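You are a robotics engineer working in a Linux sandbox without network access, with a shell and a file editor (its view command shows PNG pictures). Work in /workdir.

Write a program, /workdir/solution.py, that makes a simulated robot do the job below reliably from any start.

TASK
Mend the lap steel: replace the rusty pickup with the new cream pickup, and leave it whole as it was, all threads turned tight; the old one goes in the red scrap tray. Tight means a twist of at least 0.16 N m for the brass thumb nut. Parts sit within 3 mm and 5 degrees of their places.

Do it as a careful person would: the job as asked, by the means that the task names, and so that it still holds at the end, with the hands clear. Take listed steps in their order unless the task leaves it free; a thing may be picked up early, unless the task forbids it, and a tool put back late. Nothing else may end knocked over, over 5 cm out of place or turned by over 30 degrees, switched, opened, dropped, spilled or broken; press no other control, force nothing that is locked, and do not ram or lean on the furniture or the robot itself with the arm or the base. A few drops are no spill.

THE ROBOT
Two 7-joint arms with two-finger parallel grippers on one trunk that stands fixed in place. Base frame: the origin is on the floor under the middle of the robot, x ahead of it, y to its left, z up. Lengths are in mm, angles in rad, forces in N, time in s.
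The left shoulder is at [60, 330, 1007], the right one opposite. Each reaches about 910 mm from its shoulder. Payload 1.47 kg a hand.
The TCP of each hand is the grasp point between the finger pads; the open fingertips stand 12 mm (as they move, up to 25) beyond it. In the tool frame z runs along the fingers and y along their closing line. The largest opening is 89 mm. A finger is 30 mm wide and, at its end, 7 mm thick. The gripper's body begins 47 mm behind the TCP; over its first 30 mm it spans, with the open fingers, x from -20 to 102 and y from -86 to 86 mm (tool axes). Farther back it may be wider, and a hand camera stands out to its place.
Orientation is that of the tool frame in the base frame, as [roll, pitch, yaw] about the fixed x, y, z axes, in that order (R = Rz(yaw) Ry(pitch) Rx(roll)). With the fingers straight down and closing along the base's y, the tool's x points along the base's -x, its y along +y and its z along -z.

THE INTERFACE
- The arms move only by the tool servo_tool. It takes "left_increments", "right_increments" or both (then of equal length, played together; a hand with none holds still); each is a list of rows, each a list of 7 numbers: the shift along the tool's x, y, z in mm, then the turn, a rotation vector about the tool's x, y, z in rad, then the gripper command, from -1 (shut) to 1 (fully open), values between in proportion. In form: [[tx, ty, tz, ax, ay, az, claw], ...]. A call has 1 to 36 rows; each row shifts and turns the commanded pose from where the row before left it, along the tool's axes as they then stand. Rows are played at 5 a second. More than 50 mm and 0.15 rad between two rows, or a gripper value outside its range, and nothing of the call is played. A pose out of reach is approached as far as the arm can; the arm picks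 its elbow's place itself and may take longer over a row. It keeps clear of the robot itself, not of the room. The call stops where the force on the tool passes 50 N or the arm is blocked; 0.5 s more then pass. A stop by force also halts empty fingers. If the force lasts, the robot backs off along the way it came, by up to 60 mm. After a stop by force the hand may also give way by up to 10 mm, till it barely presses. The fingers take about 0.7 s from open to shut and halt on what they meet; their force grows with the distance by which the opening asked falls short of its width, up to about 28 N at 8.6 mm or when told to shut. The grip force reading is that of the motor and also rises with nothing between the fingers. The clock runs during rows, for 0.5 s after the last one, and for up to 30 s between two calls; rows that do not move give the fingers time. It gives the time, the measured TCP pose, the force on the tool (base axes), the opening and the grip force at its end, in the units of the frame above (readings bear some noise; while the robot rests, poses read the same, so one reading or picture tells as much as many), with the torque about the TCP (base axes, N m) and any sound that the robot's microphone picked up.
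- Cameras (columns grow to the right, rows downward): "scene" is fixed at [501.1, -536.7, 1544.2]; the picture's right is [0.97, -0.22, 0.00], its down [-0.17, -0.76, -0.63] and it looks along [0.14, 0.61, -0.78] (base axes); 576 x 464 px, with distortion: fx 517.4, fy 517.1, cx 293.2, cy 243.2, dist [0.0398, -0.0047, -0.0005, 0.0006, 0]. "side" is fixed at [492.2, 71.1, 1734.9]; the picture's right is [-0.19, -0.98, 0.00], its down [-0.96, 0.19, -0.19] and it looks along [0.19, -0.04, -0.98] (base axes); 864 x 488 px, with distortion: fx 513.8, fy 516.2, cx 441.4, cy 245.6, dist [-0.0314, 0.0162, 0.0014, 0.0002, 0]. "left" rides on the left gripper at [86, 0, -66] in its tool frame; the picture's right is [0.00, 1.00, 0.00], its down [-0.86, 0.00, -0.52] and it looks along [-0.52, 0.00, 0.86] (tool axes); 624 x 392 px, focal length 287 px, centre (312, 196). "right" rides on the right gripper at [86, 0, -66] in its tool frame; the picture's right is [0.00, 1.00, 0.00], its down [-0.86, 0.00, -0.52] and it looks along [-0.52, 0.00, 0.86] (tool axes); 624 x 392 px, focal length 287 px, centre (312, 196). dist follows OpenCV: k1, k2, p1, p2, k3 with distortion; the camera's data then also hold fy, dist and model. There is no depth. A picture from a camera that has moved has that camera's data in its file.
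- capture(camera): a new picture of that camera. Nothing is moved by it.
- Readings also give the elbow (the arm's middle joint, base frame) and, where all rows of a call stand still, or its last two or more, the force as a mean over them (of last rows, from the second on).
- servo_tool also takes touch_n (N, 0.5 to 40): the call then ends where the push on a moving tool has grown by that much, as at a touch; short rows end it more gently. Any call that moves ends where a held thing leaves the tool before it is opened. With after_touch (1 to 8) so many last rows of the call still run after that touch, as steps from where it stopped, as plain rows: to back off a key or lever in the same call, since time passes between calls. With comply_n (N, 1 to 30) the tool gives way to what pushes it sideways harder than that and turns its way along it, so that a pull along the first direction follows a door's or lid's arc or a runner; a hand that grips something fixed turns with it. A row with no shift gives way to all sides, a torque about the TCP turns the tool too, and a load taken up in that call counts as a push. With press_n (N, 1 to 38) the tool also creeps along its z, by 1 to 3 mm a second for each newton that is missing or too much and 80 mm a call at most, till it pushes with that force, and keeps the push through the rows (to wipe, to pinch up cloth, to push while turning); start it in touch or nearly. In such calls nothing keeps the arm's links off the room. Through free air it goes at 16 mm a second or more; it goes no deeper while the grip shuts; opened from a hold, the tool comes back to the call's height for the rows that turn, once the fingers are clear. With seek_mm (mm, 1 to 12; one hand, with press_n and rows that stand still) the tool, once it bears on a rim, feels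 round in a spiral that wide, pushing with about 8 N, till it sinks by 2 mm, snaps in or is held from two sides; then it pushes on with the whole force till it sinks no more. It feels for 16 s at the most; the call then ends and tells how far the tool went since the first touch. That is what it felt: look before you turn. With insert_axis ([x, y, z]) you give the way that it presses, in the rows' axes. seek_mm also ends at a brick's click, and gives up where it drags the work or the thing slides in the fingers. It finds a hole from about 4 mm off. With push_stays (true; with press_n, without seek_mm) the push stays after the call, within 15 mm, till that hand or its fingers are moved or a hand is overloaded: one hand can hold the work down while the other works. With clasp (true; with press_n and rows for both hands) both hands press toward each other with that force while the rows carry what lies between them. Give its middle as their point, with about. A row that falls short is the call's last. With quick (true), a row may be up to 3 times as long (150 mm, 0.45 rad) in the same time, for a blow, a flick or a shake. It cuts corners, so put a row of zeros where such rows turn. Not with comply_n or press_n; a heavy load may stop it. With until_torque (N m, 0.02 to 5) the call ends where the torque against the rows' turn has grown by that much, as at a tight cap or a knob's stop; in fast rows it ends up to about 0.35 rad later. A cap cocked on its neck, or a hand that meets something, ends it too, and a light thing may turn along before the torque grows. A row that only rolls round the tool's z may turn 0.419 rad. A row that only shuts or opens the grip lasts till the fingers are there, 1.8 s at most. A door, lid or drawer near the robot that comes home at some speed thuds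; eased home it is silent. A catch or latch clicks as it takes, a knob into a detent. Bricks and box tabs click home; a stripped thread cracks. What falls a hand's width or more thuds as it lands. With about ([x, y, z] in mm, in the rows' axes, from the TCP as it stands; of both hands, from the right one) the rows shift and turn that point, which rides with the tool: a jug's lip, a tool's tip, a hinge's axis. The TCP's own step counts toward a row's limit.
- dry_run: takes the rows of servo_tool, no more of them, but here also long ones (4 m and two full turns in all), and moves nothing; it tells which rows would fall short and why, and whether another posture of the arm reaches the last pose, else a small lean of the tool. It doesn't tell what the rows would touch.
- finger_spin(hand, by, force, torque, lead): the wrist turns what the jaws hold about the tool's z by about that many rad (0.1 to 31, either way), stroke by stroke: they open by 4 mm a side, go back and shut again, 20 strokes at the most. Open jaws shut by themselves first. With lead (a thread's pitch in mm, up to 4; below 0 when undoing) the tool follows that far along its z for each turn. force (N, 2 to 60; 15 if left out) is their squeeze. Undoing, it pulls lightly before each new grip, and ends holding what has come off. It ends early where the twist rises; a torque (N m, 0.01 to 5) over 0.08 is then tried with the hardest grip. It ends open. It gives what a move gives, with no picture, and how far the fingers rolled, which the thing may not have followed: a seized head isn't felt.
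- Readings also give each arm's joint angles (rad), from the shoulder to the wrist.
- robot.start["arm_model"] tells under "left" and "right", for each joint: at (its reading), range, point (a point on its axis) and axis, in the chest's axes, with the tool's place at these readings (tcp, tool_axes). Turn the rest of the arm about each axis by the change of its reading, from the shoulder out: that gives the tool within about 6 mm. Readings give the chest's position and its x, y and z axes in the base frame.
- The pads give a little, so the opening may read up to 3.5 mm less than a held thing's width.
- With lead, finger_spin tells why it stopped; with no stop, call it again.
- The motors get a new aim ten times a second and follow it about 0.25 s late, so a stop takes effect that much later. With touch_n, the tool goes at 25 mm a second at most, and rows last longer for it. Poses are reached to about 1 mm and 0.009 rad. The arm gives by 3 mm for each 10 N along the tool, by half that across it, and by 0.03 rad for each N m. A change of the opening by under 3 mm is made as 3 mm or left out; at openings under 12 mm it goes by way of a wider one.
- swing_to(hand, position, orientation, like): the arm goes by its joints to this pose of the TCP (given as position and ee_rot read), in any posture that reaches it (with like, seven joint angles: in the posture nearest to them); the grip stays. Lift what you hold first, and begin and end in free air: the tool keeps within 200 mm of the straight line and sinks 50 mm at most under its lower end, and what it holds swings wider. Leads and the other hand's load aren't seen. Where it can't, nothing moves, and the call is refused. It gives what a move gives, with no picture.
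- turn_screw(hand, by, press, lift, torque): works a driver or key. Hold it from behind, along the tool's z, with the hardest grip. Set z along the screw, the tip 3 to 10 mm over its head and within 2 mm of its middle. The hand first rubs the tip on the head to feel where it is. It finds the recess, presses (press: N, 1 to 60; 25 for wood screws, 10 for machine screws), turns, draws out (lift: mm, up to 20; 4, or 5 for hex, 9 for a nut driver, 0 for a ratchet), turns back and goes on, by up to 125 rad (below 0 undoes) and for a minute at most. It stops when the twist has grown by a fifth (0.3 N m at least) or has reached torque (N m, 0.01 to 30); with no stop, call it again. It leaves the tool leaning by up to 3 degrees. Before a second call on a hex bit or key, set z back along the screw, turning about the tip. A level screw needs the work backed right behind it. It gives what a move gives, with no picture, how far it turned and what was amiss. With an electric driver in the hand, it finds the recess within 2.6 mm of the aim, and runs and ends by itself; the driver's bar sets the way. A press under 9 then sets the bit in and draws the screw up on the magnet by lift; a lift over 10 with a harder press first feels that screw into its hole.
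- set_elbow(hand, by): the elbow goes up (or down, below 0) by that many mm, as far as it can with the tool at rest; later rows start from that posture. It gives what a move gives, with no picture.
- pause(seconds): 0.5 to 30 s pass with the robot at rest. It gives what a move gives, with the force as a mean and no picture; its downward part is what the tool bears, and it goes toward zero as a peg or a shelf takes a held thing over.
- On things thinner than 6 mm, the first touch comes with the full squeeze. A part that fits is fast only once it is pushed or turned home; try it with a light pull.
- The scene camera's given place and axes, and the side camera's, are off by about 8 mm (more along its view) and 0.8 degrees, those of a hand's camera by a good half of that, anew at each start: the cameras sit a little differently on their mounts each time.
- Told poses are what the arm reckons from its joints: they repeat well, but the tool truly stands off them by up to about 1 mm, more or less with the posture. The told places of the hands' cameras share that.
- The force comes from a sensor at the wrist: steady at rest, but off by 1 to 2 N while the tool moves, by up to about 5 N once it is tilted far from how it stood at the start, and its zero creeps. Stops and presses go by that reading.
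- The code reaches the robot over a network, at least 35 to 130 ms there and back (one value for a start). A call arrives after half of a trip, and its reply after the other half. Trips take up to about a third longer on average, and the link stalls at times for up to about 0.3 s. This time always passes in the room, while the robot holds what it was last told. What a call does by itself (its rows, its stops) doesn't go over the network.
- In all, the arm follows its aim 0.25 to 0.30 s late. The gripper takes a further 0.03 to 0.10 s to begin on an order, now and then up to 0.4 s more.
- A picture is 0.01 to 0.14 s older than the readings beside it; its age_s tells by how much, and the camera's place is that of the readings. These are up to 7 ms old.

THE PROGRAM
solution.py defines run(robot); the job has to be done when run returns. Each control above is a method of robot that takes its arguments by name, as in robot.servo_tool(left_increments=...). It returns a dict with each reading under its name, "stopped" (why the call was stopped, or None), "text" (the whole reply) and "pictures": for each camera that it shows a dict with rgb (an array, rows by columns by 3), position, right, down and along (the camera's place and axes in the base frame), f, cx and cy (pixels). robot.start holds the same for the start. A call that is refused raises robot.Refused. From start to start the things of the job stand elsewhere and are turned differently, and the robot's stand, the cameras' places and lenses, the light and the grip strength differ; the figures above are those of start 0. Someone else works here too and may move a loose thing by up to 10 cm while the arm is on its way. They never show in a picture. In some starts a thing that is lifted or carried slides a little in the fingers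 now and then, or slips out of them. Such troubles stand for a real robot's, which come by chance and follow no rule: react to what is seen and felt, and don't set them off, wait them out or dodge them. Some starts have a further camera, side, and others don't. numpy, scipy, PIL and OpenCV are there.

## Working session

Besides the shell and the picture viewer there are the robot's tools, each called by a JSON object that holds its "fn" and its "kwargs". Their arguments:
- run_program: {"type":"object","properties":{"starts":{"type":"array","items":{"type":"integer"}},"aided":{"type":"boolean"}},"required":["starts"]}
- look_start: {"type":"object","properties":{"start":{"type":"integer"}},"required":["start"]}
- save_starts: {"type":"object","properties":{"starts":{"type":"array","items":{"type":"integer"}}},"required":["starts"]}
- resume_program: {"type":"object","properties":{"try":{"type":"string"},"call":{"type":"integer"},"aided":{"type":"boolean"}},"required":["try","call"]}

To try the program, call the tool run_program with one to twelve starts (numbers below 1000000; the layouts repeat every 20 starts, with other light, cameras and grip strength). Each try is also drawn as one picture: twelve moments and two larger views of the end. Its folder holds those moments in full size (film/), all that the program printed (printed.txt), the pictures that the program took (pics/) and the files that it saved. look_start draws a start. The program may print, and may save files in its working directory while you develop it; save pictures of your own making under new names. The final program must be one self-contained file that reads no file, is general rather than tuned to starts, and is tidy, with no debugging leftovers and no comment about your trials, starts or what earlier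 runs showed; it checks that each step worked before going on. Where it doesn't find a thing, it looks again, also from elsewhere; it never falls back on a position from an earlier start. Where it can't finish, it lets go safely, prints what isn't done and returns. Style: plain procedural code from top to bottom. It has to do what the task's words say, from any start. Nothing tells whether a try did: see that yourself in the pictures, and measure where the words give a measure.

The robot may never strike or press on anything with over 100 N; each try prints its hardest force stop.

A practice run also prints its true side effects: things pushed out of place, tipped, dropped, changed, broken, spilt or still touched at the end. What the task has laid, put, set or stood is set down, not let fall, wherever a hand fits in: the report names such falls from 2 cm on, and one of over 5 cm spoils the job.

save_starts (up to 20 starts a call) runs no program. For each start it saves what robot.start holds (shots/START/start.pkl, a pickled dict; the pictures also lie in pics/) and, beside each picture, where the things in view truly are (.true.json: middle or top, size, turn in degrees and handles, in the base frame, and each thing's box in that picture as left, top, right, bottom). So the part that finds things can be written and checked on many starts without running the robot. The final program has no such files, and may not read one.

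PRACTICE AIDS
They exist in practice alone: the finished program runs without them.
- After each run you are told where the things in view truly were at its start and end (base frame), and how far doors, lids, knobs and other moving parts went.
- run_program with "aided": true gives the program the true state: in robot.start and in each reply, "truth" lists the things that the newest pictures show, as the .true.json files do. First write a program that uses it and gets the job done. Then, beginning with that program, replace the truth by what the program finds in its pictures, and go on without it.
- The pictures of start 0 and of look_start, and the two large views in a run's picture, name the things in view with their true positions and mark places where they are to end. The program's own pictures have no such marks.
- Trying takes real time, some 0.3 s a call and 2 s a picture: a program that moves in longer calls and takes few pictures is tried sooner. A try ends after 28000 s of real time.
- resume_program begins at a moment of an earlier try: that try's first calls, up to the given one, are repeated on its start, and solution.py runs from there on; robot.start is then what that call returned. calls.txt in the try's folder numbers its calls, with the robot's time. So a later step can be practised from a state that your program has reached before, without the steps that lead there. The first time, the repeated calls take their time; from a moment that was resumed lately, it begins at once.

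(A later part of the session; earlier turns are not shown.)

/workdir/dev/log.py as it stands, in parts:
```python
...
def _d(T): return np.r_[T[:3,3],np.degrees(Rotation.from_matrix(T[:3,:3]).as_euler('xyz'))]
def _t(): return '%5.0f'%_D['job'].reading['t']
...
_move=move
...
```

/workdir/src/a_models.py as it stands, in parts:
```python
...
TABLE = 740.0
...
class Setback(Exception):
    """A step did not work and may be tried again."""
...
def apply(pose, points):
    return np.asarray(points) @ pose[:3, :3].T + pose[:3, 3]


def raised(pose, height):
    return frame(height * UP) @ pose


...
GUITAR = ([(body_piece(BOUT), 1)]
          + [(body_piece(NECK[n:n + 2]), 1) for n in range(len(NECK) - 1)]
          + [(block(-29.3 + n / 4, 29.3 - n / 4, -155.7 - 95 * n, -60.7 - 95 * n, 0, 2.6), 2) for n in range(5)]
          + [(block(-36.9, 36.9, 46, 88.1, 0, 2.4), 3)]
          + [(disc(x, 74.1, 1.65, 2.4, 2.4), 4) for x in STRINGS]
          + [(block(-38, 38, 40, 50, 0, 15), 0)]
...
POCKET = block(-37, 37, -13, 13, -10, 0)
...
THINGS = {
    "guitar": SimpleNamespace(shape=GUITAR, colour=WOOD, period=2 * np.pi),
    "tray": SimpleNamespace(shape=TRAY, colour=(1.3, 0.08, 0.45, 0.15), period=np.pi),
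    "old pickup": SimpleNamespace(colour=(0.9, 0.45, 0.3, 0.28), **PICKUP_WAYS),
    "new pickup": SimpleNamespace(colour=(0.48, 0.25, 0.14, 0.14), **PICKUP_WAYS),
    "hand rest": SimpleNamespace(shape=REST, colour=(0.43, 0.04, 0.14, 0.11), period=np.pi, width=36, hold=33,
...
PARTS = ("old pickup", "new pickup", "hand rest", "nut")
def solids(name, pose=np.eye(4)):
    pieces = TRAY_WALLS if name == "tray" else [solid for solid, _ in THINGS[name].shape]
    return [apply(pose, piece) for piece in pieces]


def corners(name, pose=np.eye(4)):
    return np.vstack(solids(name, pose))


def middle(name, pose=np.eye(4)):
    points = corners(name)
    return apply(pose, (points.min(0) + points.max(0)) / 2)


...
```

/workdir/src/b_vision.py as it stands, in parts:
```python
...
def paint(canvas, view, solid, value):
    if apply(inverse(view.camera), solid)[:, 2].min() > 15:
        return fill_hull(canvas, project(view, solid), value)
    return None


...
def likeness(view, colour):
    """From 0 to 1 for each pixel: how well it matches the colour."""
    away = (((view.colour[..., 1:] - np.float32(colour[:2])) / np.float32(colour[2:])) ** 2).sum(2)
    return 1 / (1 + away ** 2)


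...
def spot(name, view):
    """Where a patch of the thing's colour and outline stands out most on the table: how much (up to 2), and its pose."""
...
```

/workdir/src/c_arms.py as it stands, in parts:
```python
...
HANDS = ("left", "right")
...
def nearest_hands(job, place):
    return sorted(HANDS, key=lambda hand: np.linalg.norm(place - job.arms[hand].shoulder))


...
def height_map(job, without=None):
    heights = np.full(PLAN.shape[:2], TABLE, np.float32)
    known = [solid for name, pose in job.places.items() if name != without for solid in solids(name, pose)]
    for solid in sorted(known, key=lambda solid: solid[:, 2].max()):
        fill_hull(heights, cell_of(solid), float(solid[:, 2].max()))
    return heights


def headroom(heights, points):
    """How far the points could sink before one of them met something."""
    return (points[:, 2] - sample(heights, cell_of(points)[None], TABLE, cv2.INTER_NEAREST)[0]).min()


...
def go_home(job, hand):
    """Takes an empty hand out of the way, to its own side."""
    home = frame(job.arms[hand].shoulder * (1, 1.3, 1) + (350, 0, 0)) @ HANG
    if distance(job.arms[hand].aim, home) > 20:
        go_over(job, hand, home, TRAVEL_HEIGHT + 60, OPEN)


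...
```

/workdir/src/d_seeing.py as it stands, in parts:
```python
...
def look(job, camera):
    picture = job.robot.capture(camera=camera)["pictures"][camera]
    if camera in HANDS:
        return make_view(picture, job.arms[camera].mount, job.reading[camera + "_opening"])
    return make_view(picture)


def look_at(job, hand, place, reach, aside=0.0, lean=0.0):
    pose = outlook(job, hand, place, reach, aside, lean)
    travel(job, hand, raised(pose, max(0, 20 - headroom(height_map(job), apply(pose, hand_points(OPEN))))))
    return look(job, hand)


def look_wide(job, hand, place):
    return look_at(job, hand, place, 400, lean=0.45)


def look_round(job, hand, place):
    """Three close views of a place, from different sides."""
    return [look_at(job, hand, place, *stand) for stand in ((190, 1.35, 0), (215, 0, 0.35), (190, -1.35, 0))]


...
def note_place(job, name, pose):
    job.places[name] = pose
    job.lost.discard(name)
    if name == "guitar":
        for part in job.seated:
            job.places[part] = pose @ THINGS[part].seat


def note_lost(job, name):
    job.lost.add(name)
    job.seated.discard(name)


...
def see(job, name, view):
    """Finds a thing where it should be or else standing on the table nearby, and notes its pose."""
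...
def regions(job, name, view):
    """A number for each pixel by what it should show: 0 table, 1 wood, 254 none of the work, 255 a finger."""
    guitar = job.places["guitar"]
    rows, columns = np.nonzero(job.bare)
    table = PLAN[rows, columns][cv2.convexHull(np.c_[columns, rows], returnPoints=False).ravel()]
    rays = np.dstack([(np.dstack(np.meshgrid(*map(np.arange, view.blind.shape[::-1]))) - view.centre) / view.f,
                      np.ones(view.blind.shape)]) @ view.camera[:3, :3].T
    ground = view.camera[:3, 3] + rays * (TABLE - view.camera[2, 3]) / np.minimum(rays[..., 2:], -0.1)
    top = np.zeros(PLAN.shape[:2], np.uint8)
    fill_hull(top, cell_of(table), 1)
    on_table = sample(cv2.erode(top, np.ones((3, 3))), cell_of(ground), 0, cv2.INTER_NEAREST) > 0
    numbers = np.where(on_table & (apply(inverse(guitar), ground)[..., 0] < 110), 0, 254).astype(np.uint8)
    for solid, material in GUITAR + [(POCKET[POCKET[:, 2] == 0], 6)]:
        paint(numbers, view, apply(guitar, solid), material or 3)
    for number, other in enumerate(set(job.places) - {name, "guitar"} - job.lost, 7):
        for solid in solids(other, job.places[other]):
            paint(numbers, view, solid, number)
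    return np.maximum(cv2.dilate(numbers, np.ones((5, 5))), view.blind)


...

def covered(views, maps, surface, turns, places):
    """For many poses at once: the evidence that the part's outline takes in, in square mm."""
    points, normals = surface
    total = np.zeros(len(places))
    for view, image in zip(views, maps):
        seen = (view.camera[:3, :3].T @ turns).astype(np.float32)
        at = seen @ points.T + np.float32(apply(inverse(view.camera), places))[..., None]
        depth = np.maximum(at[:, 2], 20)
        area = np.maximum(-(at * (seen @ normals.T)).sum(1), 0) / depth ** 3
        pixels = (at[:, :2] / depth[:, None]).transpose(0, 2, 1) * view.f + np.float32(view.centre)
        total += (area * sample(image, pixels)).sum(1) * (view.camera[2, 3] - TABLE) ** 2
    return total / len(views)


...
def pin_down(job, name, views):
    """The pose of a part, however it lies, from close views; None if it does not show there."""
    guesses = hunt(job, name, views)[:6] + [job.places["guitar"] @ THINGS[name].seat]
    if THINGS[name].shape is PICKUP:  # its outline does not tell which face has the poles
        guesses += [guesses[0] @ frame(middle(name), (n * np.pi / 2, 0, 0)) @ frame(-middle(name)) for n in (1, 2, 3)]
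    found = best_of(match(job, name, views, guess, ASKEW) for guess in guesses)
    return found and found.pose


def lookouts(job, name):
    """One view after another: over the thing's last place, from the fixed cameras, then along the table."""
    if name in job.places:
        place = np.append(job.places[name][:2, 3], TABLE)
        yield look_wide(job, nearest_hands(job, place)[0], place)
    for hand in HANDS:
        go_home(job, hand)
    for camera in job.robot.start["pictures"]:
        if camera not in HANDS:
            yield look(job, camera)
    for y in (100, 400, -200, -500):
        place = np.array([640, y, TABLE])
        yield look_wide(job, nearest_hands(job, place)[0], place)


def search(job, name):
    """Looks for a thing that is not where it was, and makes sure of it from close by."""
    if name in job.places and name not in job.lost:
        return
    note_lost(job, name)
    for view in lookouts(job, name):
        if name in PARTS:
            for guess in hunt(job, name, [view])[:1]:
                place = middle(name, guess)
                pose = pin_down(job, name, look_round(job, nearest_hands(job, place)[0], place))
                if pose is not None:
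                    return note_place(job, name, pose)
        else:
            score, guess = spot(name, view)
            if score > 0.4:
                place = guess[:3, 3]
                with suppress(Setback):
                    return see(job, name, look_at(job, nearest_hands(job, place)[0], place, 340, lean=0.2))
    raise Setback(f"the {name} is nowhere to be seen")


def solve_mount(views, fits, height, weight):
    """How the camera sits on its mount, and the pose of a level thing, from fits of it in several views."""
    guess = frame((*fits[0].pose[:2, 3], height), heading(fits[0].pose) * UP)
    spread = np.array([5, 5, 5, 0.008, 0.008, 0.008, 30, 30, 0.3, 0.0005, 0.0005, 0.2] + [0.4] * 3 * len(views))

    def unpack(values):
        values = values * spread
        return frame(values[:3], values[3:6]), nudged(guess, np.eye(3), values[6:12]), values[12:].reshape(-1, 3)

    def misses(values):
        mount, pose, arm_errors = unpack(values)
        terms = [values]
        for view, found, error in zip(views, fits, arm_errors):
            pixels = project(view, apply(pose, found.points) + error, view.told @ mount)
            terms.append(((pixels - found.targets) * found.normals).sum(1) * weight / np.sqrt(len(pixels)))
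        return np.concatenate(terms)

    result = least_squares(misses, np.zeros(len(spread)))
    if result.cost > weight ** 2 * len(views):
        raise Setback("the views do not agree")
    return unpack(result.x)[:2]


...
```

```bash
cd /workdir; cat src/e_job.py
```

```text
# ---------------------------------------------------------------- choosing grips and places

HOVER = 40
SHORT_OF = frame(-HOVER * UP)
LEANS = np.arange(-0.4, 1.16, 0.025)  # about the closing line; above 0 the camera rises


def facing(job, hand, name, pose):
    """The same pose of a symmetric thing, with its x as nearly as may be away from the shoulder."""
    return twin(name, pose, frame(turn=outward(job, hand, pose[:3, 3]) * UP))


def wide_of(width):
    return min(width + 17, OPEN)


def fits_at(job, hand, heights, tool, width):
    """Whether a hand can come to this pose with open fingers, and close them, without meeting anything."""
    stages = ((tool, width), (tool, wide_of(width)), (tool @ SHORT_OF, wide_of(width)))
    return (within_reach(job, hand, tool) and within_reach(job, hand, raised(tool, HOVER))
            and all(headroom(heights, apply(pose, hand_points(opening))) > 1 for pose, opening in stages))


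def square_grip(job, hand, name, poses, most_lean):
    """The usual grip on an upright part, leaning as little as lets the hand take it to all these poses."""
    heights, thing = height_map(job, name), THINGS[name]
    for lean in np.arange(0, most_lean + 0.01, 0.05):
        grip = frame((thing.hold + 14 * np.sin(lean)) * UP) @ HANG @ frame(turn=(0, lean, 0))
        tools = [facing(job, hand, name, pose) @ grip for pose in poses]
        if (tilt(poses[0]) < 0.25 and fits_at(job, hand, heights, tools[0], thing.width)
                and all(within_reach(job, hand, raised(tool, HOVER)) for tool in tools)):
            return grip
    return None


def pinches(name, pose):
    """The many ways to pinch a part as it lies: how awkward each is, the tool's pose and the width."""
    for (axis, width, point), side in product(THINGS[name].pinches, (-1, 1)):
        across = side * pose[:3, :3] @ axis
        if abs(across[2]) < 0.55:
            ahead = np.cross(UP, across) / np.hypot(*across[:2])
            level = frame(apply(pose, point), np.array([ahead, across, np.cross(ahead, across)]).T)
            for lean, aside, depth in product(np.arange(-3, 6) * 0.15, (-10, -5, 0, 5, 10), np.arange(9, -5, -2.6)):
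                cost = 0.5 * abs(lean) + abs(across[2]) + 0.02 * (abs(aside) - depth) + 0.005 * (abs(point[0]) + width)
                yield cost, level @ frame(turn=(0, lean, 0)) @ frame((aside, 0, depth - fingertip(width))), width


def setting_lean(name, grip, width):
    """How the tool is to lean when it sets the part on the table, and how poor the outcome is.

    Upright is best. A part that cannot be righted in one go is laid on its side, to be taken anew.
    """
    part = inverse(grip)
    ups = np.array([np.sin(LEANS), 0 * LEANS, -np.cos(LEANS)])
    hand = np.vstack([*finger_solids(width), *finger_solids(wide_of(width)), *HAND_BODY])
    hand_first = (hand @ ups).min(0) < (corners(name, part) @ ups).min(0) + 2.5
    tilts = np.arccos(np.clip(part[:3, 2] @ ups, -1, 1))
    costs = np.where(tilts < THINGS[name].steady, tilts, 2 + abs(tilts - np.pi / 2)) + 0.2 * abs(LEANS) + 9 * hand_first
    return LEANS[costs.argmin()], costs.min()


def any_grip(job, name):
    """The hand, tool pose and width with which a part is best taken as it lies and set down again."""
    pose, heights = job.places[name], height_map(job, name)
    plans = sorted(((cost + setting_lean(name, inverse(pose) @ tool, width)[1], tool, width)
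                    for cost, tool, width in pinches(name, pose)), key=lambda plan: plan[0])
    hands = nearest_hands(job, pose[:3, 3])
    for (_, tool, width), hand in product(plans, hands):
        if fits_at(job, hand, heights, tool, width):
            return hand, tool, width
    raise Setback(f"there is no way to take the {name} as it lies")


def resting(job, hand, place):
    """The pose in which a hand sets its part on the table at a place."""
    arm = job.arms[hand]
    lean, _ = setting_lean(arm.held, arm.grip, arm.width)
    pose = frame(turn=outward(job, hand, place) * UP) @ HANG @ frame(turn=(0, lean, 0)) @ inverse(arm.grip)
    return frame(place - (*middle(arm.held, pose)[:2], corners(arm.held, pose)[:, 2].min())) @ pose


def room_for(job, name):
    """For each cell of the table, how far bare table reaches beyond the part's ends there."""
    bare = np.uint8(job.bare & (height_map(job, name) == TABLE))
    return cv2.distanceTransform(bare, cv2.DIST_L2, 5) * CELL - max(corners(name)[:, 0].max(), 30)


def free_place(job, hand, wish, taker):
    """A place on the bare table for the held part, near the wished one, from which the taker can have it."""
    arm = job.arms[hand]
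    heights, room = height_map(job, arm.held), room_for(job, arm.held)[::3, ::3]
    places = PLAN[::3, ::3][room > 8]
    for n in np.argsort(np.linalg.norm(places - wish[:2], axis=1) - 3 * np.minimum(room[room > 8], 30)):
        place = np.append(places[n], TABLE)
        if (within_reach(job, taker, frame(place + 2 * HOVER * UP) @ HANG)
                and fits_at(job, hand, heights, resting(job, hand, place) @ arm.grip, arm.width)):
            return place
    raise Setback(f"there is no room to put the {arm.held} down")


# ---------------------------------------------------------------- taking and placing

def approach(job, hand, name, tool, width):
    """Looks at a part from just short of a tool pose and, if it is where it was thought to be, closes in."""
    before = job.places[name]
    travel(job, hand, tool @ SHORT_OF, wide_of(width))
    see(job, "guitar" if name in job.seated else name, look(job, hand))
    pose = twin(name, job.places[name], before)
    if distance(before, pose) > 10 or angle_between(before, pose) > 0.2:
        return False
    job.places[name], tool = pose, pose @ inverse(before) @ tool
    move(job, hand, tool @ SHORT_OF @ frame(10 * UP))
    if move(job, hand, tool, step=5, touch_n=5):
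        note_lost(job, name)
        raise Setback(f"the fingers met something on the way to the {name}")
    return True


def lift(job, hand, name, grip, width):
    arm = job.arms[hand]
    if not is_holding(job, hand, width):
        note_lost(job, name)
        raise Setback(f"the fingers missed the {name}")
    arm.held, arm.grip, arm.width = name, grip, width
    job.seated.discard(name)
    if move(job, hand, raised(arm.aim, 14), step=3, touch_n=12):
        raise Setback(f"the {name} is stuck")


def take(job, hand, name, tool, width):
    """Picks a part up; tells whether it was still there to be picked up so."""
    grip = inverse(job.places[name]) @ tool
    if not approach(job, hand, name, tool, width):
        return False
    set_jaws(job, hand, 0)
    lift(job, hand, name, grip, width)
    return True


def fetch(job, name, seat, most_lean=0.2):
    """Takes a part squarely, in a hand that reaches the seat. One that lies askew or too far off is first moved."""
    hands = nearest_hands(job, seat[:3, 3])
    for _ in range(7):
        search(job, name)
        grips = {hand: square_grip(job, hand, name, [job.places[name], seat], most_lean) for hand in hands}
        hand = next((hand for hand in hands if grips[hand] is not None), None)
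        if hand:
            if take(job, hand, name, facing(job, hand, name, job.places[name]) @ grips[hand], THINGS[name].width):
                return hand
        else:
            hand, tool, width = any_grip(job, name)
            if take(job, hand, name, tool, width):
                put_on_table(job, hand, job.places[name][:3, 3], hands[0])
    raise Setback(f"the {name} cannot be brought where it belongs")


def bring(job, hand, pose):
    """Carries the held part over a pose. To and from its pocket, a pickup keeps to a lane clear of stud and hand rest."""
    name = job.arms[hand].held
    if THINGS[name].shape is PICKUP:
        lane = [facing(job, hand, name, job.places["guitar"] @ frame((x, -28, 0))) for x in (0, -130)]
        start, end = (off_seat(job, name, place)[0] for place in (job.places[name], pose))
        for stop in lane if start < 10 < end else lane[::-1] if end < 10 and start > 100 else []:
            carry(job, hand, stop)
    carry(job, hand, pose)


def lower(job, hand, pose):
    """Lowers the held part to a pose till it touches; gives how far above the pose it stopped."""
    arm = job.arms[hand]
    height = (job.places[arm.held] - pose)[2, 3]
    move(job, hand, raised(pose, height) @ arm.grip)
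    if height < 15 or not move(job, hand, raised(pose, 13) @ arm.grip, step=4, touch_n=4):
        move(job, hand, raised(pose, -6) @ arm.grip, step=1.5, touch_n=4)
    return (job.places[arm.held] - pose)[2, 3]


def release(job, hand):
    """Opens the fingers, draws them back and gives a picture of what they left."""
    arm = job.arms[hand]
    arm.held = None
    set_jaws(job, hand, wide_of(arm.width))
    move(job, hand, arm.aim @ SHORT_OF, step=10)
    return look(job, hand)


def put_on_table(job, hand, wish, taker):
    name = job.arms[hand].held
    for _ in range(4):
        place = free_place(job, hand, wish, taker)
        bring(job, hand, resting(job, hand, place))
        view = look(job, hand)
        see_in_hand(job, hand, view)
        note_bare_table(job, view)
        column, row = np.round(cell_of(place)).astype(int)
        if room_for(job, name)[row, column] > 0:
            if lower(job, hand, resting(job, hand, place)) < 12:
                view = release(job, hand)
                with suppress(Setback):  # a part that has rolled over is searched for when it is needed
                    see(job, name, view)
                return
            job.bare &= np.linalg.norm(PLAN - place[:2], axis=2) > 30
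    raise Setback(f"no clear place was found for the {name}")


def put_into(job, hand, base, seat):
    """Lowers the held part to its seat in the tray or on the guitar; gives how far above it stopped."""
    name = job.arms[hand].held
    for _ in range(3):
        before = job.places[base] @ seat
        bring(job, hand, facing(job, hand, name, before))
        view = look(job, hand)
        if not see_in_hand(job, hand, view):
            raise Setback(f"the {name} does not sit well in the fingers")
        see(job, base, view)
        pose = job.places[base] @ seat
        if distance(before, pose) < 10:
            return lower(job, hand, twin(name, pose, job.places[name]))
    raise Setback(f"the {base} does not stay put")


# ---------------------------------------------------------------- the nut

NUT_GRIP = frame(THINGS["nut"].hold * UP) @ HANG
TIGHT = 0.24  # N m, half as much again as the job asks for


def on_stud(job):
    aside, above, angle = off_seat(job, "nut", job.places["nut"])
    return aside < 2.5 and above < 10 and angle < 0.12


def go_to_nut(job, hand):
    if not approach(job, hand, "nut", facing(job, hand, "nut", job.places["nut"]) @ NUT_GRIP, THINGS["nut"].width):
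        raise Setback("the nut is not where it was")


def centre_on_nut(job, hand):
    """Sets the open fingers squarely round the nut, as high as it now stands on its stud; gives that height."""
    arm = job.arms[hand]
    view = look(job, hand)
    see(job, "guitar", view)
    seat = job.places["guitar"] @ THINGS["nut"].seat
    height = np.clip((arm.aim - seat)[2, 3] - THINGS["nut"].hold, 0, 6)
    found = match(job, "nut", [view], raised(seat, height), (0.4, 0.4, 3, 0.01, 0.01, 0))
    if found is None:
        note_lost(job, "nut")
        raise Setback("the nut is not on its stud")
    height = (found.pose - seat)[2, 3]
    job.places["nut"] = frame(seat[:3, 3] + height * UP, heading(arm.aim) * UP)
    move(job, hand, job.places["nut"] @ NUT_GRIP, step=3)
    return height


def unscrew(job, hand):
    go_to_nut(job, hand)
    job.seated.discard("nut")
    for _ in range(7):
        spin(job, hand, by=-31, lead=-1)
        if is_holding(job, hand, THINGS["nut"].width):
            return lift(job, hand, "nut", NUT_GRIP, THINGS["nut"].width)
        centre_on_nut(job, hand)
    raise Setback("the nut does not come off")


def holds_twist(job, hand):
    """Turns the gripped nut on by a few degrees at most, till the wrist feels that it is tight."""
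    idle, twist = job.reading[hand + "_moment"][2], 0
    set_jaws(job, hand, 0)
    for _ in range(10):
        follow(job, hand, [job.arms[hand].aim @ frame(turn=0.015 * UP)] * 4)
        twist = job.reading[hand + "_moment"][2] - idle
        if twist > 0.2:
            break
    set_jaws(job, hand, wide_of(THINGS["nut"].width))
    return twist > 0.2


def screw_tight(job, hand):
    for turn in (3, 31, 31, 31, 31, 31):
        stopped = spin(job, hand, by=turn, lead=1, torque=TIGHT)
        height = centre_on_nut(job, hand)
        if stopped and height < 1.8 and holds_twist(job, hand):
            return
    raise Setback("the nut does not come tight")


# ---------------------------------------------------------------- the steps

def take_nut_off(job):
    hand, name = job.worker, "nut"
    search(job, "guitar")
    search(job, name)
    beside = apply(job.places["guitar"], (-135, 75, 0))
    if on_stud(job):
        unscrew(job, hand)
        put_on_table(job, hand, beside, hand)
    elif corners(name, job.places[name])[:, 2].min() > TABLE + 15 or tilt(job.places[name]) > 0.2:
        hand, tool, width = any_grip(job, name)
        if not take(job, hand, name, tool, width):
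            raise Setback("the nut is not where it was")
        put_on_table(job, hand, beside, job.worker)


def take_rest_off(job):
    """Stands the hand rest across the fretboard, out of the pickups' way."""
    name, stand = "hand rest", frame((0, -84, 0))
    search(job, "guitar")
    hand = fetch(job, name, job.places["guitar"] @ stand, most_lean=0.45)
    if put_into(job, hand, "guitar", stand) > 6:
        raise Setback(f"the {name} does not come to stand")
    see(job, name, release(job, hand))


def in_tray(job, name):
    points = apply(inverse(job.places["tray"]), corners(name, job.places[name]))
    return (abs(points) < (69, 49, 34)).all()


def scrap(job, name):
    for thing in ("guitar", "tray", name):
        search(job, thing)
    floor = frame(4 * UP)
    if not in_tray(job, name):
        hand = fetch(job, name, job.places["tray"] @ floor)
        if put_into(job, hand, "tray", floor) > 7:
            raise Setback(f"the {name} does not reach the tray's floor")
        view = release(job, hand)
        see(job, "tray", view)
        see(job, name, view)
    if not in_tray(job, name):
        raise Setback(f"the {name} is not in the tray")


def is_seated(job, name):
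    aside, above, angle = off_seat(job, name, job.places[name])
    return np.hypot(aside, above) < 2.2 and angle < 0.05


def check_seated(job, name, view):
    see(job, "guitar", view)
    found = match(job, name, [view], job.places["guitar"] @ THINGS[name].seat, (0.5, 0.5, 0.3, 0.003, 0.003, 0.005))
    if found and found.support > 0.75:
        job.places[name] = found.pose
    else:
        note_lost(job, name)
        search(job, name)
    if not is_seated(job, name):
        raise Setback(f"the {name} does not sit right")
    job.seated.add(name)


def put_on(job, name):
    """Fits a pickup or the hand rest to the guitar; where it catches, pushes a little, then tries just beside."""
    search(job, "guitar")
    search(job, name)
    if is_seated(job, name):
        return job.seated.add(name)
    seat = THINGS[name].seat
    hand = fetch(job, name, job.places["guitar"] @ seat, most_lean=0.45)
    for beside in ((0, 0, 0), (0, 0.8, 0), (0, -0.8, 0), (0.8, 0, 0), (-0.8, 0, 0)):
        gap = put_into(job, hand, "guitar", frame(beside) @ seat)
        if gap > 2.5:
            move(job, hand, raised(job.arms[hand].aim, -gap - 5), step=1, touch_n=10)
        if off_seat(job, name, job.places[name])[1] < 2.5:
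            return check_seated(job, name, release(job, hand))
    raise Setback(f"the {name} does not go home")


def put_nut_on(job):
    hand, name = job.worker, "nut"
    search(job, "guitar")
    search(job, name)
    if on_stud(job):
        go_to_nut(job, hand)
    else:
        thread = raised(THINGS[name].seat, 6)
        hand = fetch(job, name, job.places["guitar"] @ thread, most_lean=0)
        if abs(put_into(job, hand, "guitar", thread)) > 2.5:
            raise Setback("the nut does not find its stud")
        job.arms[hand].held = None
    screw_tight(job, hand)
    move(job, hand, raised(job.arms[hand].aim, HOVER), step=10)
    view = look_at(job, hand, apply(job.places["guitar"], (-15, 0, 0)), 200)
    check_seated(job, "nut", view)
    check_seated(job, "hand rest", view)


def let_go(job):
    """Sets down whatever a hand still holds and lifts the hands from the work."""
    for hand, arm in job.arms.items():
        try:
            if arm.held:
                put_on_table(job, hand, job.places[arm.held][:3, 3], hand)
        except (Setback, job.robot.Refused) as trouble:
            print(f"While setting down: {trouble}.")
        try:
            if arm.held:
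                move(job, hand, raised(arm.aim, TABLE + 15 - arm.aim[2, 3]), step=3, touch_n=4)
                note_lost(job, arm.held)
                arm.held = None
            if arm.opening == 0:
                set_jaws(job, hand, wide_of(max(job.reading[hand + "_opening"], 24)))
            if arm.aim[2, 3] < TRAVEL_HEIGHT - 20:
                move(job, hand, raised(arm.aim, TRAVEL_HEIGHT - 10 - arm.aim[2, 3]), step=10)
        except (Setback, job.robot.Refused) as trouble:
            print(f"While letting go: {trouble}.")


TRIES = 10


def attempt(job, what, step, *arguments):
    for _ in range(TRIES):
        try:
            step(job, *arguments)
            return True
        except (Setback, job.robot.Refused) as trouble:
            print(f"Could not yet {what}: {trouble}.")
            let_go(job)
    return False


STEPS = (
    ("find the guitar", survey),
    ("take the nut off", take_nut_off),
    ("take the hand rest off", take_rest_off),
    ("put the old pickup in the tray", scrap, "old pickup"),
    ("fit the new pickup", put_on, "new pickup"),
    ("put the hand rest back", put_on, "hand rest"),
    ("screw the nut tight", put_nut_on),
)


def run(robot):
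    job = begin(robot)
    for number, step in enumerate(STEPS):
        if not attempt(job, *step):
            print("Not done: " + "; ".join(left[0] for left in STEPS[number:]) + ".")
            break
    else:
        print("The lap steel is mended.")
    for hand in HANDS:
        attempt(job, "clear the hands", go_home, hand)
```

```bash
cd /workdir; cat dev/log.py dev/build.sh dev/mkresume.py dev/t.py dev/t4.py dev/mont.py; ls runs; nproc
```

```text
# ======== DEV LOGGING ========
import pickle as _pk, sys as _sys
np.set_printoptions(precision=1, suppress=True, linewidth=200)
_D={'n':0,'truth':{},'job':None}
_NAMES={'new cream pickup':'new pickup','rusty pickup':'old pickup','chrome hand rest':'hand rest','brass thumb nut':'nut','red scrap tray':'tray'}
def _d(T): return np.r_[T[:3,3],np.degrees(Rotation.from_matrix(T[:3,:3]).as_euler('xyz'))]
def _t(): return '%5.0f'%_D['job'].reading['t']
_begin=begin
def begin(robot):
    job=_D['job']=_begin(robot); return job
def look(job,camera):
    r=job.robot.capture(camera=camera); pic=r['pictures'][camera]; _D['n']+=1
    _D['truth']={_NAMES[t['name']]:t for t in r.get('truth',[]) if t['name'] in _NAMES}
    _pk.dump({'pic':pic,'truth':r.get('truth'),'r':{k:v for k,v in job.reading.items() if k not in('pictures','text','arm_model','truth')},'hand':camera,
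      'places':dict(job.places),'arms':{h:dict(vars(a)) for h,a in job.arms.items()},'seated':set(job.seated),'lost':set(job.lost),'worker':job.worker,'bare':np.packbits(job.bare),'by':_sys._getframe(1).f_code.co_name},open('p%03d.pkl'%_D['n'],'wb'))
    print(_t(),'LOOK',_D['n'],camera,_sys._getframe(1).f_code.co_name)
    return make_view(pic,job.arms[camera].mount,job.reading[camera+'_opening']) if camera in HANDS else make_view(pic)
_fit=fit
def fit(*a,**k):
    _D['fit']=_fit(*a,**k); return _D['fit']
_cs=colour_share
def colour_share(*a):
    _D['cs']=_cs(*a); return _D['cs']
_match=match
def match(job,name,view,guess,slack,axes=np.eye(3)):
    _D['cs']=-1; f=_match(job,name,view,guess,slack,axes); g=_D['fit']; t=_D['truth'].get(name)
    m=getattr(g,'marks',[])
    print('      ','fit' if f else 'NO ',name,_d(g.pose),'moved %.1f sup %.2f merit %d marks %.2f col %.2f'%(distance(guess,g.pose),g.support,g.merit,np.mean(m) if len(m) else -1,_D['cs']),'| true %s %s %s'%(t['centre'][:2]+t['foot_top_z'][:1],t['yaw'],t['tilt']) if t else '')
    return f
_move=move
def move(job,hand,goal=None,opening=None,step=40,still=0,**o):
    try: return _move(job,hand,goal,opening,step,still,**o)
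    finally:
        r=job.reading; who=_sys._getframe(1).f_code.co_name
        if r['stopped'] or who in('holds_twist','set_jaws','feel_in'):
            print(_t(),who,hand,np.array(r[hand+'_position']),'F',np.array(r[hand+'_ft_force']),'Mz',r[hand+'_moment'][2],'op',r[hand+'_opening'],r[hand+'_gripper_force'],'j7 %.1f'%r[hand+'_joint angles'][6],(r['stopped'] or '')[:60 if 'touch_n' in o and 'as was asked' in (r['stopped'] or '') else 300],{k:v for k,v in r.items() if 'sound' in k or 'heard' in k} or '')
_spin=spin
def spin(job,hand,**o):
    s=_spin(job,hand,**o); r=job.reading; print(_t(),'SPIN',o,_d(job.arms[hand].aim),r.get('fingers rolled'),'op',r[hand+'_opening'],s); return s
_lower=lower
def lower(job,hand,pose):
    g=_lower(job,hand,pose); print(_t(),'LOWER',job.arms[hand].held,'gap %.1f'%g,'aside',(job.places[job.arms[hand].held]-pose)[:2,3]); return g
_cal=calibrate
def calibrate(job,hand,name,h,weight):
    _cal(job,hand,name,h,weight); m=job.arms[hand].mount; print(_t(),'MOUNT',m[:3,3],rotation_vector(m)*1000,name,_d(job.places[name]),'cost %.0f'%_D['cost'])
_ls=least_squares
def least_squares(*a,**k):
    r=_ls(*a,**k); _D['cost']=r.cost; return r
_att=attempt
def attempt(job,what,*a):
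    print(_t(),'STEP',what); return _att(job,what,*a)
TRIES=3
#!/bin/bash
cd /workdir; cat src/a_models.py src/b_vision.py src/c_arms.py src/d_seeing.py src/e_job.py "$@" > solution.py && python3 -m py_compile solution.py && wc -l solution.py
# usage: mkresume.py pNNN.pkl first_step  -> dev/_resume.py
import sys,pickle,base64,zlib
d=pickle.load(open(sys.argv[1],'rb'))
st={k:d[k] for k in('places','arms','seated','lost','worker','bare')}
blob=base64.b64encode(zlib.compress(pickle.dumps(st))).decode()
open('/workdir/dev/_resume.py','w').write(f'''
import base64 as _b64, zlib as _zl
def begin(robot):
    st=_pk.loads(_zl.decompress(_b64.b64decode("{blob}")))
    job=SimpleNamespace(robot=robot,reading=robot.pause(seconds=0.5),arms={{h:SimpleNamespace(**a) for h,a in st['arms'].items()}},worker=st['worker'],places=st['places'],lost=st['lost'],seated=st['seated'],bare=np.unpackbits(st['bare'])[:PLAN[...,0].size].reshape(PLAN.shape[:2])>0)
    for k,v in globals().get('_EXTRA',{{}}).items(): setattr(job,k,v)
    _D['job']=job; return job
STEPS=STEPS[{sys.argv[2]}:]
''')
import sys,pickle,glob,json,time
for _f in sorted(glob.glob('/workdir/src/*.py')): exec(open(_f).read())
np.set_printoptions(precision=2,suppress=True,linewidth=170)
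X0=np.load('/workdir/dev/x0.npy'); M0=frame(X0[:3],X0[3:6]/100)
NAMES={'new cream pickup':'new pickup','rusty pickup':'old pickup','chrome hand rest':'hand rest','brass thumb nut':'nut','red scrap tray':'tray'}
def tool_of(r,h='left'): return frame(r[h+'_position'],Rotation.from_euler('xyz',r[h+'_ee_rot']).as_matrix())
def tposes(truth):
    out={}
    for t in truth or []:
        if t['name'] in NAMES:
            out[NAMES[t['name']]]=frame([*t['centre'][:2],t['foot_top_z'][0]],[0,0,np.radians(t['yaw']+(0 if t['name']=='red scrap tray' else 90))])
    return out
def load(f,M=None):
    d=pickle.load(open(f,'rb')); h=d.get('hand','left')
    v=make_view(d['pic'],np.eye(4) if M is None else M,d['r'][h+'_opening'] if h in ('left','right') else None); v.rgb=d['pic']['rgb']; v.truth=tposes(d['truth']); v.name=f; v.r=d['r']
    return v
def draw(v,fits,s=2,txt=''):
    im=cv2.resize(v.rgb[:,:,::-1],None,fx=s,fy=s,interpolation=cv2.INTER_CUBIC)
    c,_=cv2.findContours(cv2.resize(v.blind,None,fx=s,fy=s),cv2.RETR_LIST,cv2.CHAIN_APPROX_NONE); cv2.drawContours(im,c,-1,(255,0,255),1)
    for name,f in fits:
        P=edge_points(THINGS[name].shape,f.pose,v,[])[0]
        for Q,col in ((P,(0,0,255)),(getattr(f,'points',P[:0]),(0,255,0))):
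            for a in project(v,apply(f.pose,Q)): cv2.circle(im,tuple(np.round((a+0.5)*s-0.5).astype(int)),1,col,-1 if s>1 else 1)
    cv2.putText(im,v.name[-24:]+' '+txt,(5,16),0,0.5,(0,255,255),1)
    return im
def sheet(ims,cols,out='/workdir/v/m1.png'):
    H=max(i.shape[0] for i in ims);W=max(i.shape[1] for i in ims)
    ims=[cv2.copyMakeBorder(i,0,H-i.shape[0],0,W-i.shape[1],0) for i in ims]
    while len(ims)%cols: ims.append(ims[0]*0)
    cv2.imwrite(out,np.vstack([np.hstack(ims[r:r+cols]) for r in range(0,len(ims),cols)]))
def desc(T): return np.r_[T[:3,3],np.degrees(Rotation.from_matrix(T[:3,:3]).as_euler('xyz'))]
def job_of(f):
    d=pickle.load(open(f,'rb'))
    job=SimpleNamespace(places=d['places'],lost=d['lost'],seated=d['seated'],worker=d['worker'],reading=d['r'],arms={h:SimpleNamespace(**a) for h,a in d['arms'].items()},bare=np.unpackbits(d['bare'])[:PLAN[...,0].size].reshape(PLAN.shape[:2])>0)
    h=d['hand']; return job,load(f,job.arms[h].mount if h in HANDS else None),h
exec(open('/workdir/dev/t.py').read())
def show(job,name,views,poses):
    out=[]
    for v in views:
        e=evidence(job,name,v); im=draw(v,[(name,SimpleNamespace(pose=p)) for p in poses[:1]],1)
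        out+=[im,cv2.cvtColor(np.uint8((e+1)*127),cv2.COLOR_GRAY2BGR)]
    return out
ims=[]
for name,run,ids in (('old pickup','017_start6',(18,)),('old pickup','017_start6',(41,19)),('old pickup','017_start3',(24,)),('hand rest','017_start3',(16,)),('new pickup','017_start5',(25,)),('nut','017_start6',(18,))):
    V=[]
    for i in ids:
        job,v,h=job_of(f'runs/{run}/p{i:03}.pkl'); V.append(v)
    job.lost.add(name)
    t=time.time(); P=hunt(job,name,V); t=time.time()-t
    tr=[x for x in pickle.load(open(V[0].name,'rb'))['truth'] if NAMES.get(x['name'])==name][0]
    print(name,run,ids,'%.1fs'%t,len(P),'true',tr['centre'],tr['yaw'],tr['tilt'])
    for p in P[:3]: print('    ',middle(name,p),desc(p)[3:],np.degrees(tilt(p)).round())
    ims+=show(job,name,V[:1],P)
sheet([cv2.resize(i,None,fx=.65,fy=.65) for i in ims],4)
import sys,pickle,numpy as np,cv2
# usage: mont.py out cols scale files...
out,cols,sc=sys.argv[1],int(sys.argv[2]),float(sys.argv[3])
ims=[]
for f in sys.argv[4:]:
    crop=None
    if ':' in f: f,c=f.split(':'); crop=list(map(int,c.split(',')))
    im=pickle.load(open(f,'rb'))['pic']['rgb'][:,:,::-1] if f.endswith('pkl') else cv2.imread(f)
    if crop: im=im[crop[1]:crop[3],crop[0]:crop[2]]
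    im=cv2.resize(im,None,fx=sc,fy=sc,interpolation=cv2.INTER_CUBIC if sc>1 else cv2.INTER_AREA)
    cv2.putText(im,f.replace('runs/','').replace('/pics',''),(5,18),0,0.55,(0,255,255),1)
    ims.append(im)
H=max(i.shape[0] for i in ims);W=max(i.shape[1] for i in ims)
ims=[cv2.copyMakeBorder(i,0,H-i.shape[0],0,W-i.shape[1],0) for i in ims]
while len(ims)%cols: ims.append(ims[0]*0)
cv2.imwrite(out,np.vstack([np.hstack(ims[r:r+cols]) for r in range(0,len(ims),cols)]))
002_start0
003_start0
004_start0
005_start0
006_start0
007_start0
008_start18
009_start18
010_start18
013_start0
013_start12
013_start4
013_start44
014_start18
014_start4
015_start0
016_start0
017_start1
017_start2
017_start3
017_start5
017_start6
017_start7
2
```

View /workdir/start0/pics/000_scene.png

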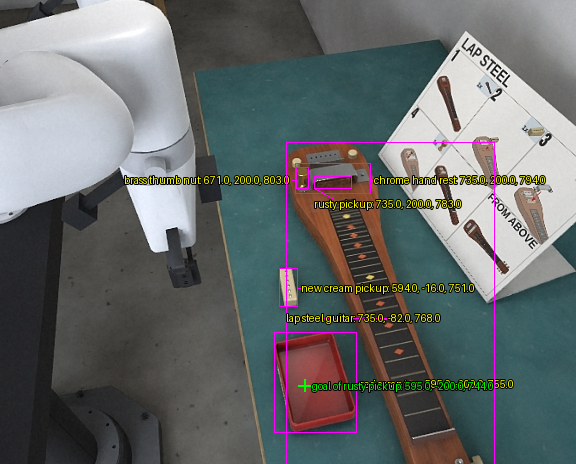

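View /workdir/v/m1.png

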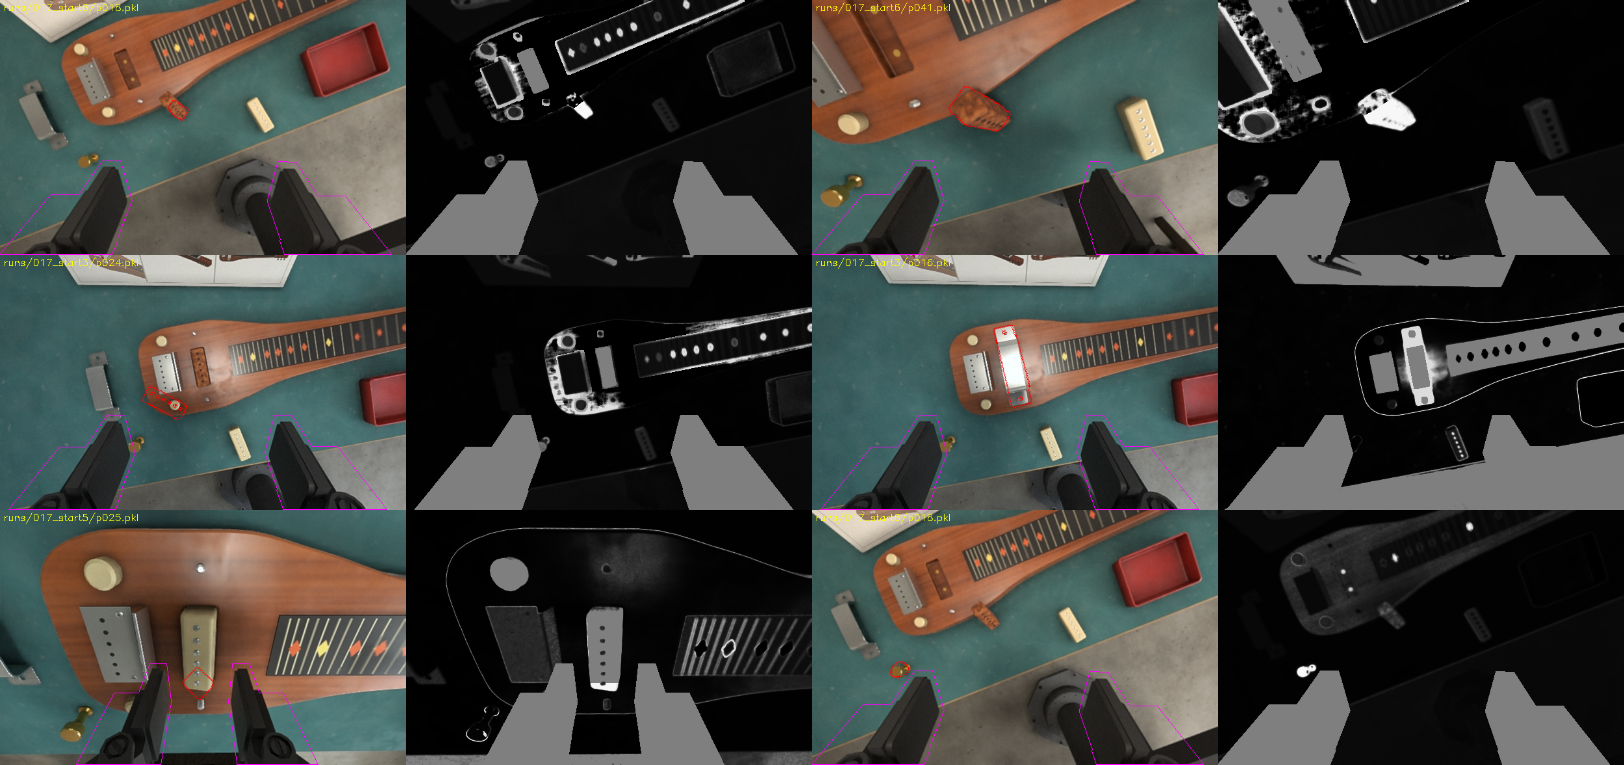

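```bash
cd /workdir; python3 - <<'E'
import re
p='src/d_seeing.py'; s=open(p).read()
old=s[s.index("    for solid, material in GUITAR + [(POCKET"):s.index("def covered(")]
new='''    for solid, material in GUITAR + [(POCKET[POCKET[:, 2] == 0], 6 if name == "old pickup" else 1)]:
        paint(numbers, view, apply(guitar, solid), material or 3)
    for number, other in enumerate(set(job.places) - {name, "guitar"} - job.lost, 7):
        for solid in solids(other, job.places[other]):
            paint(numbers, view, solid, number)
    numbers[cv2.morphologyEx(numbers, cv2.MORPH_GRADIENT, np.ones((7, 7))) > 0] = 254
    return np.maximum(numbers, view.blind)


def evidence(job, name, view):
    """From -1 to 1 for each pixel: whether it shows the part. A colour that is common where it lies counts little."""
    numbers = regions(job, name, view)
    like = likeness(view, THINGS[name].colour)
    wood = numbers == 1
    if name == "old pickup" and wood.any():  # rust has the hue of wood, but is darker and mottled
        light = view.colour[..., 0]
        near, far = (cv2.GaussianBlur(light * wood, (0, 0), size) / cv2.GaussianBlur(wood + 1e-6, (0, 0), size)
                     for size in (3, 40))
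        mottle = cv2.medianBlur(np.uint8(np.minimum(abs(light - near) * wood * 1000, 255)), 7)
        like[wood] *= (np.clip((mottle - 8.0) / 10, 0, 1) * np.clip((far - light) / 0.15, 0, 1))[wood]
    common = np.bincount(numbers.ravel(), like.ravel(), 256) / np.maximum(np.bincount(numbers.ravel(), None, 256), 1)
    common[254] = 1
    return np.minimum(2 * like - 1, np.maximum(1 - 1.5 * common, 0)[numbers]) * (numbers < 255)


'''
s=s.replace(old,new)
s=s.replace('0 table, 1 wood, 254 none of the work, 255 a finger."""','0 table, 1 wood, 254 a border or none of the work, 255 a finger."""')
s=s.replace('''    guesses = hunt(job, name, views)[:6] + [job.places["guitar"] @ THINGS[name].seat]
''','''    guesses = hunt(job, name, views)[:6] + [job.places["guitar"] @ THINGS[name].seat]
    if name in job.places:  # as if it had fallen straight down
        last = job.places[name]
        guesses.append(raised(last, -headroom(height_map(job, name), corners(name, last))))
''')
old=s[s.index("def lookouts("):s.index("def solve_mount(")]
new='''def lookouts(job, name):
    """One view after another: over the thing's last place, from the fixed cameras, then along the table."""
    if name in job.places:
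        place = np.append(job.places[name][:2, 3], TABLE)
        yield look_wide(job, nearest_hands(job, place)[0], place)
    for hand in HANDS:
        go_home(job, hand)
    for camera in job.robot.start["pictures"]:
        if camera not in HANDS:
            yield look(job, camera)
    for y in (100, 400, -200, -500):
        place = np.array([640, y, TABLE])
        yield look_wide(job, nearest_hands(job, place)[0], place)


def leads(job, name):
    """The places worth a close look for a thing, one after another."""
    if name in PARTS and name in job.places:
        yield job.places[name]
    for view in lookouts(job, name):
        if name in PARTS:
            yield from hunt(job, name, [view])[:1]
        else:
            score, guess = spot(name, view)
            yield from [guess] if score > 0.4 else []


def search(job, name):
    """Looks for a thing that is not where it was, and makes sure of it from close by."""
    if name in job.places and name not in job.lost:
        return
    note_lost(job, name)
    for guess in leads(job, name):
        place = middle(name, guess) if name in PARTS else guess[:3, 3]
        hand = nearest_hands(job, place)[0]
        with suppress(Setback):
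            if name not in PARTS:
                return see(job, name, look_at(job, hand, place, 340, lean=0.2))
            pose = pin_down(job, name, look_round(job, hand, place))
            if pose is not None:
                return note_place(job, name, pose)
    raise Setback(f"the {name} is nowhere to be seen")


'''
s=s.replace(old,new)
open(p,'w').write(s)

p='dev/log.py'; s=open(p).read()
s=s.replace('''_move=move
def move(job,hand,goal=None,opening=None,step=40,still=0,**o):
    try: return _move(job,hand,goal,opening,step,still,**o)
    finally:
        r=job.reading; who=_sys._getframe(1).f_code.co_name
''','''_follow=follow
def follow(job,hand,poses,opening=None,**o):
    try: return _follow(job,hand,poses,opening,**o)
    finally:
        r=job.reading; who=_sys._getframe(1).f_code.co_name
        if who=='move': who=_sys._getframe(2).f_code.co_name
''')
s=s.replace("who in('holds_twist','set_jaws','feel_in')","who in('holds_twist','set_jaws','carry')")
s=s.replace("TRIES=3",'''_any=any_grip
def any_grip(job,name):
    import time; t=time.process_time(); r=_any(job,name); print(_t(),'ANYGRIP',name,_d(job.places[name]),r[0],_d(r[1]),r[2],'%.1fs'%(time.process_time()-t)); return r
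_hunt=hunt
def hunt(job,name,views):
    r=_hunt(job,name,views); print(_t(),'HUNT',name,len(views),[_d(p) for p in r[:2]]); return r
_sq=square_grip
def square_grip(job,hand,name,poses,most):
    r=_sq(job,hand,name,poses,most); print(_t(),'SQUARE',hand,name,None if r is None else _d(r)); return r
TRIES=3''')
open(p,'w').write(s)
E
python3 dev/t4.py; dev/build.sh dev/log.py
```

```text
old pickup 017_start6 (18,) 0.6s 34 true [639.0, 145.0, 776.0] -75.0 60
     [638.53 144.94 765.47] [111.14 -49.71   9.73] 103.0
     [638.84 144.7  775.9 ] [115.04 -54.5    7.75] 104.0
     [649.42 148.01 758.35] [-176.88    3.83 -167.9 ] 175.0
old pickup 017_start6 (41, 19) 0.8s 31 true [639.0, 145.0, 776.0] -75.0 60
     [638.82 140.62 788.36] [-150.93  -51.48   25.47] 123.0
     [639.26 145.31 782.12] [-134.33  -55.28   19.67] 113.0
     [636.73 149.5  769.59] [-136.48  -51.55   25.69] 117.0
old pickup 017_start3 (24,) 0.4s 58 true [735.0, 201.0, 783.0] -90.0 0
     [ 713.09 -226.6   787.04] [-66.03  20.9   22.52] 68.0
     [657.15 218.17 749.88] [156.96 -78.73   1.88] 100.0
     [655.51 226.16 750.09] [  74.96   46.91 -121.47] 80.0
hand rest 017_start3 (16,) 0.4s 48 true [735.0, 200.0, 794.0] -90.0 0
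     [742.94 197.96 823.94] [ 6.98 33.38  5.44] 34.0
     [741.49 198.8  811.54] [-2.15 10.87  4.41] 11.0
     [743.1  198.08 800.54] [ 8.3  10.22  2.39] 13.0
new pickup 017_start5 (25,) 0.4s 27 true [737.0, 251.0, 785.0] 90.0 11
     [748.59 250.49 788.13] [-173.46  -44.48  173.41] 135.0
     [739.96 250.04 780.14] [-164.24  -49.67  174.51] 129.0
     [743.57 251.37 780.78] [165.84 -29.26 175.5 ] 148.0
nut 017_start6 (18,) 0.5s 20 true [604.0, 354.0, 759.0] -77.0 0
     [607.71 323.05 814.13] [ -9.14  50.37 -99.28] 51.0
     [607.04 330.97 803.58] [-10.49  50.16 -98.89] 51.0
     [607.56 337.1  793.68] [ -6.12  48.7  -96.41] 49.0
1407 solution.py
```

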